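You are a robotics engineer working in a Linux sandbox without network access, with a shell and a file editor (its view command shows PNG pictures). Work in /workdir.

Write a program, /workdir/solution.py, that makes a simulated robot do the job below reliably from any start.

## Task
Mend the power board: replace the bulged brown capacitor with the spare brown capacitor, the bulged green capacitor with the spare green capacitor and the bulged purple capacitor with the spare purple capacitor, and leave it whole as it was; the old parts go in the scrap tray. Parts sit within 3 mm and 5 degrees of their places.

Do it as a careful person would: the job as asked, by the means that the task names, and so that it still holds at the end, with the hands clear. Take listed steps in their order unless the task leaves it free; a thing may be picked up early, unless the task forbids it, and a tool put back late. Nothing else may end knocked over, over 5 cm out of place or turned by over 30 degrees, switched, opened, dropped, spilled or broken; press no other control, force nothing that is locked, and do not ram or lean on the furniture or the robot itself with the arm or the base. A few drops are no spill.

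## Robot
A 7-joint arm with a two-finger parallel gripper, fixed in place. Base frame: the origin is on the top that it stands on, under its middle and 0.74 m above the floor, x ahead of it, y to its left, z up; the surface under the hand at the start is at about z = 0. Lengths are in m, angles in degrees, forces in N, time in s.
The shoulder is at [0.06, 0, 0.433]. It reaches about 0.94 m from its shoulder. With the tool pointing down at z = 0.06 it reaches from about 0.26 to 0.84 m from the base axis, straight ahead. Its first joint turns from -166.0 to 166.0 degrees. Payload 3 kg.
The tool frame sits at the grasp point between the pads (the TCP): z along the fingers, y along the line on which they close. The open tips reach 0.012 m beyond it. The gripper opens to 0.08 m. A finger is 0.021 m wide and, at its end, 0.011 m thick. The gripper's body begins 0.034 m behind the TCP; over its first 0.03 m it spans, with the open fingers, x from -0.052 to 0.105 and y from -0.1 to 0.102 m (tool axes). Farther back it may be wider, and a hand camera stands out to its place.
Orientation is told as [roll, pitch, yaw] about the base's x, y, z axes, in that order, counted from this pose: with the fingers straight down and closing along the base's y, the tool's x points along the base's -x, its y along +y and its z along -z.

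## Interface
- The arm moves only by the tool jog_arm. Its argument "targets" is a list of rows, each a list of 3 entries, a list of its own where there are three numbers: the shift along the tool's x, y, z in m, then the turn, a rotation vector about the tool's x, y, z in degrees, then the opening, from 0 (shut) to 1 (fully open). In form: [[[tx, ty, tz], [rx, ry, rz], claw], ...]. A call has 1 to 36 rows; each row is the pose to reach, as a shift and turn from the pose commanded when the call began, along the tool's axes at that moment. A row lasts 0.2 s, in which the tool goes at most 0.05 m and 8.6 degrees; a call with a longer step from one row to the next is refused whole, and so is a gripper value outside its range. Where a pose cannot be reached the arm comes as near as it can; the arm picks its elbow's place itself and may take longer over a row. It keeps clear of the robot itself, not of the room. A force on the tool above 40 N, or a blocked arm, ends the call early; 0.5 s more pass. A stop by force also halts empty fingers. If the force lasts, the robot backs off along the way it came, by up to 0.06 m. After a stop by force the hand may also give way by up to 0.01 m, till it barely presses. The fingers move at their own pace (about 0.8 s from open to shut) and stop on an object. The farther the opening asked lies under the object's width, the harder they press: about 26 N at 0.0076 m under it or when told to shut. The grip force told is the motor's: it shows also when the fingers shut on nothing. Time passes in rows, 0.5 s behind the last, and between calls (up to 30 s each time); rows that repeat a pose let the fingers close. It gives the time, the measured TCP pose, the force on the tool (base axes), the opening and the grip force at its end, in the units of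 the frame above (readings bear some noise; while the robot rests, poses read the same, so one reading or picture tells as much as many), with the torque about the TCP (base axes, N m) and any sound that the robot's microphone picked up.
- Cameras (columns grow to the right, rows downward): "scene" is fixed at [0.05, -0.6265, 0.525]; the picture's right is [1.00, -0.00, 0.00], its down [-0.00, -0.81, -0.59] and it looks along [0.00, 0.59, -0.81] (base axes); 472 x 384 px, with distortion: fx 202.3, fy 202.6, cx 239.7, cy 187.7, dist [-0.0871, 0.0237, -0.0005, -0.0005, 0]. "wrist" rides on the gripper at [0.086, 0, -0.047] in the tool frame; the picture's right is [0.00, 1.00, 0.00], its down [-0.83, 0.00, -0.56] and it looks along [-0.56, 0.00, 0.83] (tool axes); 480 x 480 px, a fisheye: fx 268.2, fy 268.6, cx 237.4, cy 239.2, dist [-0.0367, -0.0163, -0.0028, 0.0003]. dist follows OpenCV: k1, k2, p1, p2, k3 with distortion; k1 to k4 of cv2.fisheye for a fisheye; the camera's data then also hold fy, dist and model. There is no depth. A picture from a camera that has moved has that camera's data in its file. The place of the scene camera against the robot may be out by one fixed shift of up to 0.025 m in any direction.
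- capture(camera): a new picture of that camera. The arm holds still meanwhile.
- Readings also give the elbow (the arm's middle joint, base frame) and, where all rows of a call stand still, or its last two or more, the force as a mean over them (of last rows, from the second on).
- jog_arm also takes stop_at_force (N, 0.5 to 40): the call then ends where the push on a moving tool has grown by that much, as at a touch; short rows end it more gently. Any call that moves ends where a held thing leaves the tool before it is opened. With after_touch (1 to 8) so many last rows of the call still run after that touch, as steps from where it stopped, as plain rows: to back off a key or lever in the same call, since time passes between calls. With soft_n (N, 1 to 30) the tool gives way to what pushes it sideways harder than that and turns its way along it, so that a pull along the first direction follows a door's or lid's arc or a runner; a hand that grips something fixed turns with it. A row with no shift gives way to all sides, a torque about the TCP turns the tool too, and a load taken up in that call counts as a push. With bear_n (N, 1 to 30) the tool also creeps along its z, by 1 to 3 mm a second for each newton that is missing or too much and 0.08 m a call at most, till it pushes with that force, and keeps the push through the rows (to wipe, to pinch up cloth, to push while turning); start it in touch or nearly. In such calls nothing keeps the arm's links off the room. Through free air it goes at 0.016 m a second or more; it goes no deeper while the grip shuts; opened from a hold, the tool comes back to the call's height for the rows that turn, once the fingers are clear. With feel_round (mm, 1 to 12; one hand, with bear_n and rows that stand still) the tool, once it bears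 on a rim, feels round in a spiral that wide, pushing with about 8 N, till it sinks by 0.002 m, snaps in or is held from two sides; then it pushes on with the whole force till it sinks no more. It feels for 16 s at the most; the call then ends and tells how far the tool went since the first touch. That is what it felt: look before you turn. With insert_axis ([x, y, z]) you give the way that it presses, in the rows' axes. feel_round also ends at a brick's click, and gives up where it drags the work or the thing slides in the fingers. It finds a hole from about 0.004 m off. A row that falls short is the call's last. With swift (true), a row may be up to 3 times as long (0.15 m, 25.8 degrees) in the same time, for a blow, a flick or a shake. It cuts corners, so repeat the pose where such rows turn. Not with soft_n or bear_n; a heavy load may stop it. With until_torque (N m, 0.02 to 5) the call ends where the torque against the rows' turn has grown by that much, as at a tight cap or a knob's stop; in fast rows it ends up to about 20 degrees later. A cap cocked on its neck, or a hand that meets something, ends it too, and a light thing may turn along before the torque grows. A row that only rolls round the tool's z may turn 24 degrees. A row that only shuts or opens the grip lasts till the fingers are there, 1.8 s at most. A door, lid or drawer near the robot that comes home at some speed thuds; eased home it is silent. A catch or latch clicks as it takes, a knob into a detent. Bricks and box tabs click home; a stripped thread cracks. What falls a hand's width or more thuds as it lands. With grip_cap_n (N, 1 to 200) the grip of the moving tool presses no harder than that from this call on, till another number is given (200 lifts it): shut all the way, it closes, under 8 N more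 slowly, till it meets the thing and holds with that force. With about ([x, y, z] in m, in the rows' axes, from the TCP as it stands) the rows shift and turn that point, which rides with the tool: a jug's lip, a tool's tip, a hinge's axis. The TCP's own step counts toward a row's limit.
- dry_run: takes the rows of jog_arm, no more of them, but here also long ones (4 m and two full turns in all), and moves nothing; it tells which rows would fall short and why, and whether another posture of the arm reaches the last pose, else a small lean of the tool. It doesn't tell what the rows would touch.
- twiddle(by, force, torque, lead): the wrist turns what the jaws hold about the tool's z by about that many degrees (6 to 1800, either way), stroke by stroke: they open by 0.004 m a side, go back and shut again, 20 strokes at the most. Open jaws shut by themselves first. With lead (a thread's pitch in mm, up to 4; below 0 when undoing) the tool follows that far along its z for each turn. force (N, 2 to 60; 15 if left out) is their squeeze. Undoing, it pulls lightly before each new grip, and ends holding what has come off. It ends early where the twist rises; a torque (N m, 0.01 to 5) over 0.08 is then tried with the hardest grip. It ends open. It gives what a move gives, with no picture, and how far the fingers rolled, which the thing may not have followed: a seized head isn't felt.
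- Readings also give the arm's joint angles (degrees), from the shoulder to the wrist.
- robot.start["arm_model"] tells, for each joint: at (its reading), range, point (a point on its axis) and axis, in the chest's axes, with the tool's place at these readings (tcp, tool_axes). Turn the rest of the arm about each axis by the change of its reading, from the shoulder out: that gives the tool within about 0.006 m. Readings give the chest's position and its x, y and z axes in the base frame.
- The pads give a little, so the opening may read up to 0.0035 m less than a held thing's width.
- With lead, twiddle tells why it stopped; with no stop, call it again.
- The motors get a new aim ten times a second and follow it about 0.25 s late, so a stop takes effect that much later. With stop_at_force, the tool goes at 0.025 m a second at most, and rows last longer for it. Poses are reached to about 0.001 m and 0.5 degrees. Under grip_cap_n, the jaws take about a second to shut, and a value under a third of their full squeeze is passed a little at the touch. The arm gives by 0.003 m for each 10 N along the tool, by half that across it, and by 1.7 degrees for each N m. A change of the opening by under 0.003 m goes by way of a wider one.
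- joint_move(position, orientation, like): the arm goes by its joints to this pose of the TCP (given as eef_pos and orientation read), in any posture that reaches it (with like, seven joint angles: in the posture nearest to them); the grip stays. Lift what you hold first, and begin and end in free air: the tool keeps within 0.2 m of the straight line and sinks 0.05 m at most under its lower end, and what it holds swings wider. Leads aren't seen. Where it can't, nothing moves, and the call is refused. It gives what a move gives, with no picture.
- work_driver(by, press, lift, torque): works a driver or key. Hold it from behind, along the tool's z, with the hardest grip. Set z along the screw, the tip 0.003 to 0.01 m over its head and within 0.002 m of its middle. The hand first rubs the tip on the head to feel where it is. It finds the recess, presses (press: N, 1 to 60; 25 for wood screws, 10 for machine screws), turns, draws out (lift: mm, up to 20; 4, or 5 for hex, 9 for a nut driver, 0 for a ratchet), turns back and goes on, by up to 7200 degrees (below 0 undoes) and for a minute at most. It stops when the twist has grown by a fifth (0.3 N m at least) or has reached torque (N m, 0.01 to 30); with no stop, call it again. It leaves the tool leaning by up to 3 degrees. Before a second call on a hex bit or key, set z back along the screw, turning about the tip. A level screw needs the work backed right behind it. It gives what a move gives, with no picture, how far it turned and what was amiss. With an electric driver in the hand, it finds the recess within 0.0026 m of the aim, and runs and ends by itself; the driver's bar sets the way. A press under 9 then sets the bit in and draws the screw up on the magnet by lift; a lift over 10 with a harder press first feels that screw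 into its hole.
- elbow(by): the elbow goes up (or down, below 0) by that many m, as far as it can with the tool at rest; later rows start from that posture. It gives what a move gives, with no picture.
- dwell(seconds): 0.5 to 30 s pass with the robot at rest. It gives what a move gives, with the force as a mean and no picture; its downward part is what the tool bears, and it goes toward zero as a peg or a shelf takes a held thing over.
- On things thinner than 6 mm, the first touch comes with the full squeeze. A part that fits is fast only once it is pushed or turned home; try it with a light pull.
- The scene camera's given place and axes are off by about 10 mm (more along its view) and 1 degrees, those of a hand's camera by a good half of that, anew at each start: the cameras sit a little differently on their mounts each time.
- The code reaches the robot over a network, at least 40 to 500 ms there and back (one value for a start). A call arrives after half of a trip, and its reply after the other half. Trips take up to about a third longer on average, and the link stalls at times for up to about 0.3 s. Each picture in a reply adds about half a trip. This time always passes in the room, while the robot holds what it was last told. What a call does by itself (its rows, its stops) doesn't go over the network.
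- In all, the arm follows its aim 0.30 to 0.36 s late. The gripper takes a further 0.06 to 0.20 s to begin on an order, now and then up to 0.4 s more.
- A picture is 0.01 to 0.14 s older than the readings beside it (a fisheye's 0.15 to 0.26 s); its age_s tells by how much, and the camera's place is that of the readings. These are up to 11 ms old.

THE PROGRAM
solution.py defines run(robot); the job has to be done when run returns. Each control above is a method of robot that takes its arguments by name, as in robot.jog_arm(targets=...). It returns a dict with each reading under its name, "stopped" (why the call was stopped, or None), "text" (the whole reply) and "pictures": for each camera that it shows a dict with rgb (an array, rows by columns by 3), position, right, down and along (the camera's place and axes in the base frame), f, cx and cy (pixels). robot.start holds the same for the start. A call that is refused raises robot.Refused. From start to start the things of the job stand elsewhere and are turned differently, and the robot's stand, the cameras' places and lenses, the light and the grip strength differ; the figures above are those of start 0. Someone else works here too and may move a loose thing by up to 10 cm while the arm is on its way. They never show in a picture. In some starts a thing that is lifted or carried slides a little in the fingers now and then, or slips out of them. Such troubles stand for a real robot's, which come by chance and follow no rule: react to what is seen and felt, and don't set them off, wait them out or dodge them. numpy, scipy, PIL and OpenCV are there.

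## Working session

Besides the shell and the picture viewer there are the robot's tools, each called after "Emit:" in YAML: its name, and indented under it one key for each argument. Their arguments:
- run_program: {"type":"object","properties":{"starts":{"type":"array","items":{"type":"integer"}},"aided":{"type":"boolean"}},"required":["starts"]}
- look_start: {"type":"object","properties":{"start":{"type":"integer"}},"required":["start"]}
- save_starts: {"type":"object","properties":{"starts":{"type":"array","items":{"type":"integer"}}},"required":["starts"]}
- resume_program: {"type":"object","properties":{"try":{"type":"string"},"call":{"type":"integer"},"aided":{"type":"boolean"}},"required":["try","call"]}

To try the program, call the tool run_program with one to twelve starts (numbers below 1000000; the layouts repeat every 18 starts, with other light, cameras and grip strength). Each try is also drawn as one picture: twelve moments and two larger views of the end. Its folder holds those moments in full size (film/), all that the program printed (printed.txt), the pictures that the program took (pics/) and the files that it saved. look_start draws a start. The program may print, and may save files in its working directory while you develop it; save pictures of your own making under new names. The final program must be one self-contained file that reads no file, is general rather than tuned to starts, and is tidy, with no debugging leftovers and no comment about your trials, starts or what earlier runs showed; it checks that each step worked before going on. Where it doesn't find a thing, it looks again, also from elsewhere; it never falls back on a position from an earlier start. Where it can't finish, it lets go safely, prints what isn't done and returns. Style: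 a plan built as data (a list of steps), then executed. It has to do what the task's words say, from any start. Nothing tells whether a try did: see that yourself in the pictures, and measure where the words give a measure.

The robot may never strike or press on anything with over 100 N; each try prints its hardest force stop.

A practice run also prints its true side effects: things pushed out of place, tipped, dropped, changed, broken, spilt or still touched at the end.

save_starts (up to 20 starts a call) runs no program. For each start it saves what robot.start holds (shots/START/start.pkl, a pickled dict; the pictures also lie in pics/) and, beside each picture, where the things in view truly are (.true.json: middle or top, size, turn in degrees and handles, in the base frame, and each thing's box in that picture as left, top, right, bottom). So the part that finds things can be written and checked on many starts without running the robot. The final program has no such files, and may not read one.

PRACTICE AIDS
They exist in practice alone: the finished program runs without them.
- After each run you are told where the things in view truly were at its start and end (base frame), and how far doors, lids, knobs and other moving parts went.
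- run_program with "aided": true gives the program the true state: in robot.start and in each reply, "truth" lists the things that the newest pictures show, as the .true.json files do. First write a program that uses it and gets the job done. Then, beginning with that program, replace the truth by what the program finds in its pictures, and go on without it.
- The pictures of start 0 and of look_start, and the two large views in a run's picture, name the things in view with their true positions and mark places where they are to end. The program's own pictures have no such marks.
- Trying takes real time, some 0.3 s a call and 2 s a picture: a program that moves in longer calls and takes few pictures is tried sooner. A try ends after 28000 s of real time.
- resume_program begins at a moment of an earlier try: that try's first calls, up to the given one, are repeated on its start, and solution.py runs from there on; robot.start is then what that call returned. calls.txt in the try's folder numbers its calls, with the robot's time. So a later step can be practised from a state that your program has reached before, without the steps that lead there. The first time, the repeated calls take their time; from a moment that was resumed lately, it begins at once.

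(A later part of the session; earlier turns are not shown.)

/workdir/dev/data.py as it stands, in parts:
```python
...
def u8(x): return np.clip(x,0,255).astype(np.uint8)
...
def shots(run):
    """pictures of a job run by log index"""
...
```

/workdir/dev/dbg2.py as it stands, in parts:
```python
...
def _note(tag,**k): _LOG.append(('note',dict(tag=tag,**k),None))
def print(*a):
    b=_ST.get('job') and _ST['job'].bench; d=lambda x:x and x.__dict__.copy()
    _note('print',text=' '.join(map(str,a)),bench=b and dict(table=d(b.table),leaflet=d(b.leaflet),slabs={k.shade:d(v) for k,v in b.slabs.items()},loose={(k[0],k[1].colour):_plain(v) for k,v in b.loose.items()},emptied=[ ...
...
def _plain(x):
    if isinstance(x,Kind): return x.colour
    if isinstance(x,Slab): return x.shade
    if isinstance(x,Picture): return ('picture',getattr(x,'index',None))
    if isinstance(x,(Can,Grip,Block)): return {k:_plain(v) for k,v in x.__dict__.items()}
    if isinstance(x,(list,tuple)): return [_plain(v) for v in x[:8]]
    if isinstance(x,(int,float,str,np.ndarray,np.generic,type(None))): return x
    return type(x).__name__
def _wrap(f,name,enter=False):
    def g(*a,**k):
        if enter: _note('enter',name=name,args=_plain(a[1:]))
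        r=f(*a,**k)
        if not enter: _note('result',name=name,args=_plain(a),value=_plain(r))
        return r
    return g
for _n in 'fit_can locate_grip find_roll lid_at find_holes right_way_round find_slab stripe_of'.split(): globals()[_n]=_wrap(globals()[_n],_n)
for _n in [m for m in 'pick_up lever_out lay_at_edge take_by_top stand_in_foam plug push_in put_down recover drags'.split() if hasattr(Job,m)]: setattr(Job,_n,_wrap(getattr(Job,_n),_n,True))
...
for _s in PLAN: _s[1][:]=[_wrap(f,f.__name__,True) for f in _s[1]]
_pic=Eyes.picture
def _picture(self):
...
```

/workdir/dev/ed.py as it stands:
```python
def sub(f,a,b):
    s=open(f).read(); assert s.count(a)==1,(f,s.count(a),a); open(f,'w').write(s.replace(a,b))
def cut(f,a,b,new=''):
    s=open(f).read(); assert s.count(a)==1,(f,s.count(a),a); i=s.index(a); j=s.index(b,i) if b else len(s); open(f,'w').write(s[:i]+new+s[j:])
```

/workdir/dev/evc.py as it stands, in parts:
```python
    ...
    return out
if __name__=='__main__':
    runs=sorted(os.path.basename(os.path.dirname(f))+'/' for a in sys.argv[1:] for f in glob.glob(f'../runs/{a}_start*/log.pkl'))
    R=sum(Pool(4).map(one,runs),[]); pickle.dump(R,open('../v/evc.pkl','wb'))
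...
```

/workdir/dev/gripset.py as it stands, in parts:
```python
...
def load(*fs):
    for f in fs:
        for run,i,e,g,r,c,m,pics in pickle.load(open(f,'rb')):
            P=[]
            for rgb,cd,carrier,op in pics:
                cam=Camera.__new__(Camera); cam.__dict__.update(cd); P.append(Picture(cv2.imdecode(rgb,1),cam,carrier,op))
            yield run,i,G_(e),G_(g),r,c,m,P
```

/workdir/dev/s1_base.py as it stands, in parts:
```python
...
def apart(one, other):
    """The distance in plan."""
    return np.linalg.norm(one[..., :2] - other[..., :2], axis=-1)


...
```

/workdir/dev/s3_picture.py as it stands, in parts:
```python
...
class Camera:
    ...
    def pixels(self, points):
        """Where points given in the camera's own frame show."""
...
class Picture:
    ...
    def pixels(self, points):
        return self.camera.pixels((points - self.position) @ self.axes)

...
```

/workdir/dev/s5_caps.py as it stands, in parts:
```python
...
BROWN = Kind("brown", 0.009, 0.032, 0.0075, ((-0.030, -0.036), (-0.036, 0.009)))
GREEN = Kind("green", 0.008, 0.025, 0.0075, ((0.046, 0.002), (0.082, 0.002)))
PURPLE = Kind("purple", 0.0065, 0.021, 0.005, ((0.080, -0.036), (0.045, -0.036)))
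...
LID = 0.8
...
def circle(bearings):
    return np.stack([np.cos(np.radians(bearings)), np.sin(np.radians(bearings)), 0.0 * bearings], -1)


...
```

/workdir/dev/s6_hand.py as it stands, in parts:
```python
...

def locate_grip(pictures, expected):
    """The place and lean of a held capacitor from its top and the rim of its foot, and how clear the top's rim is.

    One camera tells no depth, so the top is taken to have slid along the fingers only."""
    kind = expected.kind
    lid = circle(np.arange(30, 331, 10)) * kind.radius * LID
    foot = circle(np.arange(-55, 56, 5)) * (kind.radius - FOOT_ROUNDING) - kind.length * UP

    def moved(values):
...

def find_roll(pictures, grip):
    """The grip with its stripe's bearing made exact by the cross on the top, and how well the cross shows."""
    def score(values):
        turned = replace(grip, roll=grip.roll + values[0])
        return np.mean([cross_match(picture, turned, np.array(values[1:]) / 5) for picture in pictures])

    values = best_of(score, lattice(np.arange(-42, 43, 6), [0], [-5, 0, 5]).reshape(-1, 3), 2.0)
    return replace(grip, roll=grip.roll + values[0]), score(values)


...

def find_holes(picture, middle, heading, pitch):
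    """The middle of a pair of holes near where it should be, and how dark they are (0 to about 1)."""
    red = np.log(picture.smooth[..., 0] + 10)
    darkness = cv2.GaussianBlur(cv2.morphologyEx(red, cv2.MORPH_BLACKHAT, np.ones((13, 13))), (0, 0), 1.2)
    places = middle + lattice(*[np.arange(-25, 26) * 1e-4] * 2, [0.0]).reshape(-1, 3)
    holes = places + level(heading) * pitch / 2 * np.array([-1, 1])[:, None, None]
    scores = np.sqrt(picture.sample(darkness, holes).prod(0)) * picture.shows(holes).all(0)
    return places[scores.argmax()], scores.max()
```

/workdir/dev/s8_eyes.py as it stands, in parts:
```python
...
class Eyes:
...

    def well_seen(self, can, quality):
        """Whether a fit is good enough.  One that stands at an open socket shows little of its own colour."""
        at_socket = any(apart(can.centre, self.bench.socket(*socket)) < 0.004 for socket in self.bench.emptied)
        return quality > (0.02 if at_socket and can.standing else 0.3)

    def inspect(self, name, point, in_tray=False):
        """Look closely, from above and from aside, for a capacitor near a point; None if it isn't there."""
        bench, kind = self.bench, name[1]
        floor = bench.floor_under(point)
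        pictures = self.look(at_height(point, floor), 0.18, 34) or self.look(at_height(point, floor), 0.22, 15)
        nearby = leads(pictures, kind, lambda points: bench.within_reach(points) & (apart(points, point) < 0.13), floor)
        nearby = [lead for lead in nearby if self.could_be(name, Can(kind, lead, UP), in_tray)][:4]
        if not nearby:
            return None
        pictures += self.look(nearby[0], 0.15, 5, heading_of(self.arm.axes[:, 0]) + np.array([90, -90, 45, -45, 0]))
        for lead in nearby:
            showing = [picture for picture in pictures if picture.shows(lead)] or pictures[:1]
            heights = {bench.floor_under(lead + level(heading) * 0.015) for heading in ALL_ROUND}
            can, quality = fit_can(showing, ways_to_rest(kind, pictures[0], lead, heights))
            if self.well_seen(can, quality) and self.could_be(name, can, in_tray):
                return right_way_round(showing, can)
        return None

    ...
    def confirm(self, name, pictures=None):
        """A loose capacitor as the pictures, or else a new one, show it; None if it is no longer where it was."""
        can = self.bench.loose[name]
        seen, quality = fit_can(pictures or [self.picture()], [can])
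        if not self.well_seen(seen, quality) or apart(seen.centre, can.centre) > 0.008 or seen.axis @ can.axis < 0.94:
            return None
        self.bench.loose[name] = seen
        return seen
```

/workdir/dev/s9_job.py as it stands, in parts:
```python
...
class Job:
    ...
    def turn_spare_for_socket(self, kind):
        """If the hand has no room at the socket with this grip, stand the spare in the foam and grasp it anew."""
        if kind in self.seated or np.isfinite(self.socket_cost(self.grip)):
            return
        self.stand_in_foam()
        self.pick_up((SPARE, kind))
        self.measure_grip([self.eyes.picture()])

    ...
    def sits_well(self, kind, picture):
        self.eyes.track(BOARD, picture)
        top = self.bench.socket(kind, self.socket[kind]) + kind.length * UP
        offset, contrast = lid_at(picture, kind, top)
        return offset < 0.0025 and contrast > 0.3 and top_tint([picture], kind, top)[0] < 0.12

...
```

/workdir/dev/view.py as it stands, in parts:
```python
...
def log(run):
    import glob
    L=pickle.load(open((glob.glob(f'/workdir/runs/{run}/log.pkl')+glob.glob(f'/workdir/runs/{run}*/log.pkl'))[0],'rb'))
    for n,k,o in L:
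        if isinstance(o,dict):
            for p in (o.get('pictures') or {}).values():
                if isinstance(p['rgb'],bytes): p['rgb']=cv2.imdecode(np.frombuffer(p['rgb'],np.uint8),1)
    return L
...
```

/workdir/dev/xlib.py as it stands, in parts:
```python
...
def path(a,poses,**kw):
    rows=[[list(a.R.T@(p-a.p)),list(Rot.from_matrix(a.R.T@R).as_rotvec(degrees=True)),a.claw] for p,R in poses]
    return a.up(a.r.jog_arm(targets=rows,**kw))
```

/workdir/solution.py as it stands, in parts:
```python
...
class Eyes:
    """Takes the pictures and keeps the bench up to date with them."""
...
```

```bash
cd /workdir/dev; python - <<'E'
from ed import *
sub('s8_eyes.py','def well_seen(self, can, quality):','def well_seen(self, can, quality, least):')
sub('s8_eyes.py','quality > (0.02 if at_socket and can.standing else 0.3)','quality > (0.02 if at_socket and can.standing else least)')
sub('s8_eyes.py','if self.well_seen(can, quality) and','if self.well_seen(can, quality, 0.3) and')
sub('s8_eyes.py','''        if not self.well_seen(seen, quality) or apart(seen.centre, can.centre) > 0.008 or seen.axis @ can.axis < 0.94:
            return None
''','''        unmoved = apart(seen.centre, can.centre) < 0.008 and seen.axis @ can.axis > 0.94
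        if not (unmoved and self.well_seen(seen, quality, 0.1)):
            return None
''')
E
cat > margins.py <<'E'
"""distribution of the logged measures that thresholds act on"""
from data import *
import sys, collections
from multiprocessing import Pool
def one(run):
    L=log(run); out=[]; step=None
    for i,(n,k,o) in enumerate(L):
        if n!='note': continue
        if k['tag']=='enter': step=k['name']
        if k['tag']=='result':
            nm,a,v=k['name'],k['args'],k['value']
            if nm in('locate_grip','find_roll'): out.append((nm,v[0]['kind'],float(v[1]),run,i))
            elif nm=='lid_at': out+= [('lid_off',a[1],v[0]*1000,run,i),('lid_con',a[1],v[1],run,i)]
            elif nm=='find_holes': out.append(('holes','board' if a[1][2]>0.02 else 'foam',float(v[1]),run,i,a[3],step))
    return out
if __name__=='__main__':
    runs=sorted(os.path.basename(os.path.dirname(f))+'/' for a in sys.argv[1:] for f in glob.glob(f'../runs/{a}_start*/log.pkl'))
    R=sum(Pool(4).map(one,runs),[]); pickle.dump(R,open('../v/margins.pkl','wb'))
    G=collections.defaultdict(list)
    for r in R: G[r[:2]].append(r)
    for k in sorted(G):
        g=sorted(G[k],key=lambda r:r[2],reverse=k[0]=='lid_off'); print(k,len(g),'median %.2f'%g[len(g)//2][2],[(round(r[2],2),r[3].replace('start',''),r[4]) for r in g[:6]])
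E
python margins.py 040 041 042 045 046
```

```text
('find_roll', 'brown') 126 median 0.88 [(0.79, '041_20/', 194), (0.79, '041_20/', 333), (0.79, '041_20/', 315), (0.79, '046_1008/', 228), (0.8, '046_1008/', 223), (0.8, '042_34/', 199)]
('find_roll', 'green') 196 median 0.87 [(0.5, '041_22/', 387), (0.51, '041_22/', 377), (0.56, '041_22/', 367), (0.67, '041_22/', 362), (0.77, '046_1011/', 463), (0.78, '042_202/', 403)]
('find_roll', 'purple') 219 median 0.87 [(0.5, '046_1009/', 607), (0.54, '041_21/', 647), (0.55, '041_21/', 652), (0.56, '041_28/', 543), (0.57, '041_28/', 548), (0.57, '041_18/', 986)]
('holes', 'board') 210 median 0.88 [(0.66, '041_21/', 300), (0.66, '046_1017/', 236), (0.67, '046_1017/', 267), (0.67, '042_101/', 305), (0.69, '042_35/', 687), (0.69, '041_28/', 549)]
('holes', 'foam') 530 median 0.33 [(0.16, '041_18/', 500), (0.16, '042_35/', 627), (0.17, '041_27/', 478), (0.17, '041_18/', 928), (0.17, '042_101/', 653), (0.17, '046_1017/', 491)]
('lid_con', 'brown') 65 median 0.58 [(np.float32(0.46), '041_26/', 223), (np.float32(0.47), '046_1014/', 233), (np.float32(0.49), '042_18/', 221), (np.float32(0.49), '041_22/', 232), (np.float32(0.49), '041_18/', 220), (np.float32(0.5), '046_1017/', 245)]
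('lid_con', 'green') 64 median 0.57 [(np.float32(0.43), '041_20/', 523), (np.float32(0.44), '046_1015/', 891), (np.float32(0.46), '046_1008/', 436), (np.float32(0.52), '046_1017/', 371), (np.float32(0.52), '041_19/', 425), (np.float32(0.52), '046_1017/', 585)]
('lid_con', 'purple') 70 median 0.56 [(np.float32(0.44), '040_16/', 250), (np.float32(0.44), '045_16/', 300), (np.float32(0.44), '042_303/', 571), (np.float32(0.45), '042_33/', 544), (np.float32(0.47), '041_28/', 558), (np.float32(0.48), '040_13/', 346)]
('lid_off', 'brown') 65 median 0.86 [(np.float64(1.43), '041_22/', 232), (np.float64(1.42), '046_1008/', 238), (np.float64(1.41), '046_1009/', 228), (np.float64(1.36), '042_35/', 728), (np.float64(1.36), '041_26/', 223), (np.float64(1.25), '042_35/', 305)]
('lid_off', 'green') 64 median 0.60 [(np.float64(2.49), '042_33/', 359), (np.float64(1.95), '042_33/', 572), (np.float64(1.95), '041_27/', 355), (np.float64(1.77), '046_1012/', 426), (np.float64(1.55), '041_23/', 463), (np.float64(1.54), '046_1014/', 427)]
('lid_off', 'purple') 70 median 0.56 [(np.float64(1.87), '042_33/', 544), (np.float64(1.77), '046_1008/', 579), (np.float64(1.58), '040_10/', 346), (np.float64(1.54), '046_1016/', 606), (np.float64(1.43), '041_26/', 602), (np.float64(1.34), '041_21/', 662)]
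('locate_grip', 'brown') 126 median 0.60 [(0.4, '041_21/', 248), (0.46, '046_1015/', 256), (0.47, '046_1014/', 217), (0.49, '046_1014/', 222), (0.5, '042_35/', 277), (0.51, '042_101/', 303)]
('locate_grip', 'green') 196 median 0.57 [(0.36, '042_101/', 502), (0.39, '041_19/', 356), (0.41, '041_20/', 496), (0.42, '041_20/', 512), (0.42, '041_23/', 374), (0.44, '046_1015/', 862)]
('locate_grip', 'purple') 219 median 0.55 [(0.28, '040_16/', 234), (0.28, '040_16/', 239), (0.3, '045_16/', 289), (0.3, '045_16/', 284), (0.35, '042_18/', 543), (0.36, '042_101/', 695)]
```

```bash
cd /workdir/dev; cat > t.py <<'E'
from data import *
R=pickle.load(open('../v/margins.pkl','rb')); KK=dict(brown=BROWN,green=GREEN,purple=PURPLE)
g=sorted([r for r in R if r[0]=='lid_off'],key=lambda r:-r[2])[:12]; ims=[]
for r in g:
    G=shots(r[3]); k=G.log[r[4]][1]; p=G[k['args'][0][1]]; kind=KK[k['args'][1]]; top=k['args'][2]
    x,y=p.pixels(top).astype(int); S=4; im=cv2.resize(u8(p.rgb)[y-40:y+40,x-40:x+40],None,fx=S,fy=S,interpolation=cv2.INTER_CUBIC)
    for q in p.pixels(top+circle(np.arange(0,360,20))*kind.radius*LID): cv2.circle(im,tuple(((q-[x-40,y-40]+.5)*S).astype(int)),1,(255,255,0),-1)
    cv2.putText(im,f'{r[3]} {r[4]} {r[2]:.2f}',(2,14),0,0.5,(255,255,255),1); ims.append(im)
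cv2.imwrite('../v/b.png',np.vstack([np.hstack(ims[i:i+4]) for i in range(0,12,4)])[...,::-1])
H=[r for r in R if r[:2]==('holes','foam')]
import collections
print(collections.Counter(r[6] for r in H))
print(sorted((round(r[2],2),r[3],r[4]) for r in H if r[6]!='stand_in_foam')[:8])
rows=collections.defaultdict(list)
for r in H:
    if r[6]=='stand_in_foam': rows[r[3]].append(r)
ratios=[]
for run,rs in rows.items():
    for i in range(0,len(rs)-1,2):
        d={rs[i][5]:rs[i][2],rs[i+1][5]:rs[i+1][2]}; ratios.append((round(d[0.0075]/d[0.005],2),run,rs[i][4]))
ratios.sort(key=lambda x:abs(np.log(x[0]))); print(len(ratios),ratios[:14]); print(np.percentile([abs(np.log(x[0])) for x in ratios],[10,50,90]))
E
python t.py
```

```text
Counter({'stand_in_foam': 438, 'plug': 73, 'push_in': 19})
[(0.25, '041_start18/', 420), (0.3, '041_start18/', 356), (0.32, '041_start18/', 388), (0.32, '041_start18/', 526), (0.34, '041_start18/', 484), (0.35, '041_start18/', 452), (0.36, '041_start18/', 516), (0.36, '041_start18/', 558)]
219 [(1.21, '046_start1017/', 490), (1.23, '041_start18/', 927), (1.24, '041_start26/', 535), (1.25, '041_start18/', 748), (1.27, '041_start18/', 403), (1.28, '042_start29/', 355), (1.28, '042_start32/', 346), (1.28, '042_start33/', 477), (1.29, '041_start19/', 544), (1.29, '041_start21/', 593), (1.29, '041_start22/', 573), (1.29, '041_start26/', 342), (1.29, '041_start27/', 477), (1.29, '042_start18/', 500)]
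[0.262 0.351 0.462]
```

View /workdir/v/b.png

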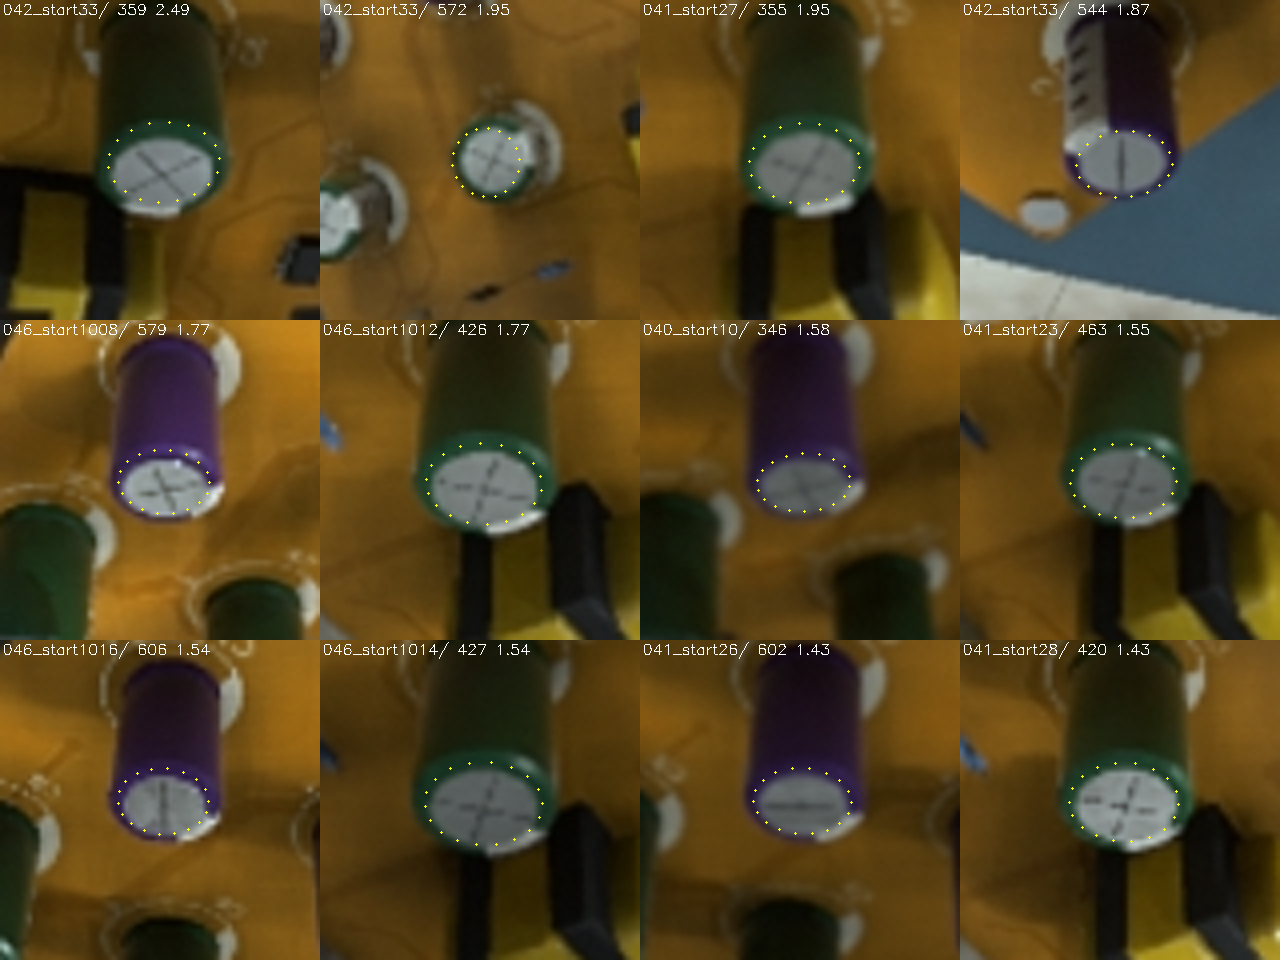

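```bash
cd /workdir/dev; python - <<'E'
from ed import *
sub('s9_job.py','return offset < 0.0025 and','return offset < 0.0035 and')
sub('dbg2.py',"'fit_can locate_grip find_roll lid_at find_holes right_way_round find_slab stripe_of'","'fit_can locate_grip find_roll lid_at find_holes right_way_round find_slab stripe_of fit_rim top_tint'")
sub('dbg2.py',"_pic=Eyes.picture","""_trk=Eyes.track
def _track(self,slab,picture):
    b=self.bench.slabs[slab]; r=_trk(self,slab,picture); _note('result',name='track',args=_plain([slab,picture,b]),value=_plain([r,self.bench.slabs[slab]])); return r
Eyes.track=_track
Eyes.track_edge=_wrap(Eyes.track_edge,'track_edge')
_pic=Eyes.picture""")
E
cat build.sh; sh build.sh; wc -l ../solution.py; cat tr.py chk.py
```

```text
cd /workdir/dev
if [ "$1" = final ]; then cat s[1-9]_*.py > ../solution.py; else cat s[1-9]_*.py dbg2.py $1 > ../solution.py; fi
python -c "import ast;ast.parse(open('../solution.py').read());exec(open('../solution.py').read())"; wc -l ../solution.py
2033 ../solution.py
2033 ../solution.py
"""trace RUN [from] [to] : compact listing of a run's log"""
import sys,numpy as np
from view import log
np.set_printoptions(precision=1,suppress=True,linewidth=200)
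def f(x):
    if isinstance(x,dict):
        if 'top' in x and 'roll' in x: return f"grip({x['top']*1000} l{x['lean']:.1f} r{x['roll']:.1f})"
        if 'axis' in x: return f"can({x['kind']} {x['centre']*1000} {'U' if abs(x['axis'][2])>.85 else round(np.degrees(np.arctan2(x['axis'][1],x['axis'][0])))})"
        if 'half' in x: return f"block({x['centre']*1000} {x['heading']:.1f})"
    if isinstance(x,np.ndarray): return str(x*1000 if x.shape==(3,) else x.shape)
    if isinstance(x,(list,tuple)): return '('+' '.join(map(f,x))+')'
    if isinstance(x,(float,np.floating)): return f'{x:.3g}'
    return str(x)
def trace(run,a=0,b=10**9,moves=True):
    L=log(run)
    for i,(n,k,o) in enumerate(L):
        if not a<=i<=b: continue
        if n=='note':
            if k['tag']=='print': print(i,'>>>',k['text'])
            elif k['tag']=='enter': print(i,'==',k['name'],f(k['args'])[:80])
            elif k['name'] not in('right_way_round',): print(i,'   ',k['name'],f(k['value']))
        elif isinstance(o,str): print(i,n,o[:150])
        elif n=='capture': 
            if moves: print(i,'  capture')
        elif n=='dry_run':
            if o.get('would fall short'): print(i,'  dry:',o['text'][:150])
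        elif n!='start' and n!='dwell' and (moves or o['stopped'] and 'as was asked' not in o['stopped'] or o.get('heard')):
            print(i,f"  c{k['call']} t{o['t']:.0f}",n[:5],{a:b for a,b in k.items() if a in('stop_at_force','bear_n','feel_round')} or '',np.array(o['eef_pos'])*1000,np.round(o['orientation']).astype(int),'F',np.array(o['contact_force']),f"op{o['opening']*1000:.1f}",o.get('heard') or '',(o['stopped'] or '')[:70])
if __name__=='__main__':
    A=[x for x in sys.argv[1:] if x!='-q']; trace(A[0],*map(int,A[1:]),moves='-q' not in sys.argv) if len(A)>1 else trace(A[0],moves='-q' not in sys.argv)
"""chk.py RUNPREFIX... : verdict and disturbances from aided logs"""
import sys,glob,pickle,numpy as np
exec(open('s1_base.py').read())
np.set_printoptions(precision=0,suppress=True)
for f in sorted((f for a in sys.argv[1:] for f in glob.glob(f'../runs/{a}*/log.pkl')),key=lambda f:(f.split('/')[2][:3],int(f.split('/')[2].split('start')[1].split('_')[0]))):
    L=pickle.load(open(f,'rb')); first={}; last={}; ev=[]; prev=None; far={}
    for i,(n,k,o) in enumerate(L):
        if not isinstance(o,dict) or not o.get('truth'): continue
        T={t['name']:t for t in o['truth'] if 'centre' in t}
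        for nm,t in T.items():
            c=np.array(t['centre'])
            if 'capacitor' not in nm and nm in first: far[nm]=max(far.get(nm,0),np.linalg.norm(c-first[nm]['centre']))
            if 'capacitor' in nm and nm in last and 'eef_pos' in o and np.linalg.norm(c-last[nm]['centre'])>0.012 and np.linalg.norm(c-o['eef_pos'])>0.06 and np.linalg.norm(np.array(last[nm]['centre'])-last[nm]['eef'])>0.06: ev.append(f"{i}:{nm[:9]} moved {np.linalg.norm(c-last[nm]['centre'])*1000:.0f}")
            first.setdefault(nm,t)
            if 'eef_pos' in o: last[nm]=dict(t,eef=np.array(o['eef_pos']))
        if 'eef_pos' in o:
            R=axes_from_angles(o['orientation']); h=[(nm,(np.array(t['centre'])-o['eef_pos'])@R) for nm,t in T.items() if 'capacitor' in nm and np.linalg.norm(np.array(t['centre'])-o['eef_pos'])<0.035]
            h=min(h,key=lambda x:np.linalg.norm(x[1])) if h and 0.009<o['opening']<0.0185 and o['grip_force']>10 else None
            if h and prev and prev[0]==h[0] and np.linalg.norm(h[1]-prev[1])>0.0022: ev.append(f"{i}:{h[0][:9]} slid {(h[1]-prev[1])*1000}")
            if prev and not h and o['opening']<0.005: ev.append(f'{i}:LOST')
            prev=h
    bad=[]; tray=last.get('scrap tray')
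    for c,z in (('brown',.043),('green',.040),('purple',.038)):
        s,o0,o1=last[f'spare {c} capacitor'],first[f'bulged {c} capacitor'],last[f'bulged {c} capacitor']; b0,b1=first['dead power board'],last['dead power board']
        loc=lambda t,b:(np.array(t['centre'])-b['centre'])@turn('z',b['yaw'])
        if np.linalg.norm((loc(s,b1)-loc(o0,b0))[:2])>0.003 or abs(s['centre'][2]-z)>0.0015 or abs(wrap(s['yaw']-b1['yaw']))>3: bad.append('spare '+c)
        if (np.abs(loc(o1,tray))>[0.075,0.055,0.01]).any(): bad.append('old '+c)
    print(f.split('/')[2],'OK' if not bad else bad,{k:round(v*1000) for k,v in far.items() if v>0.004} or '',*ev)
```

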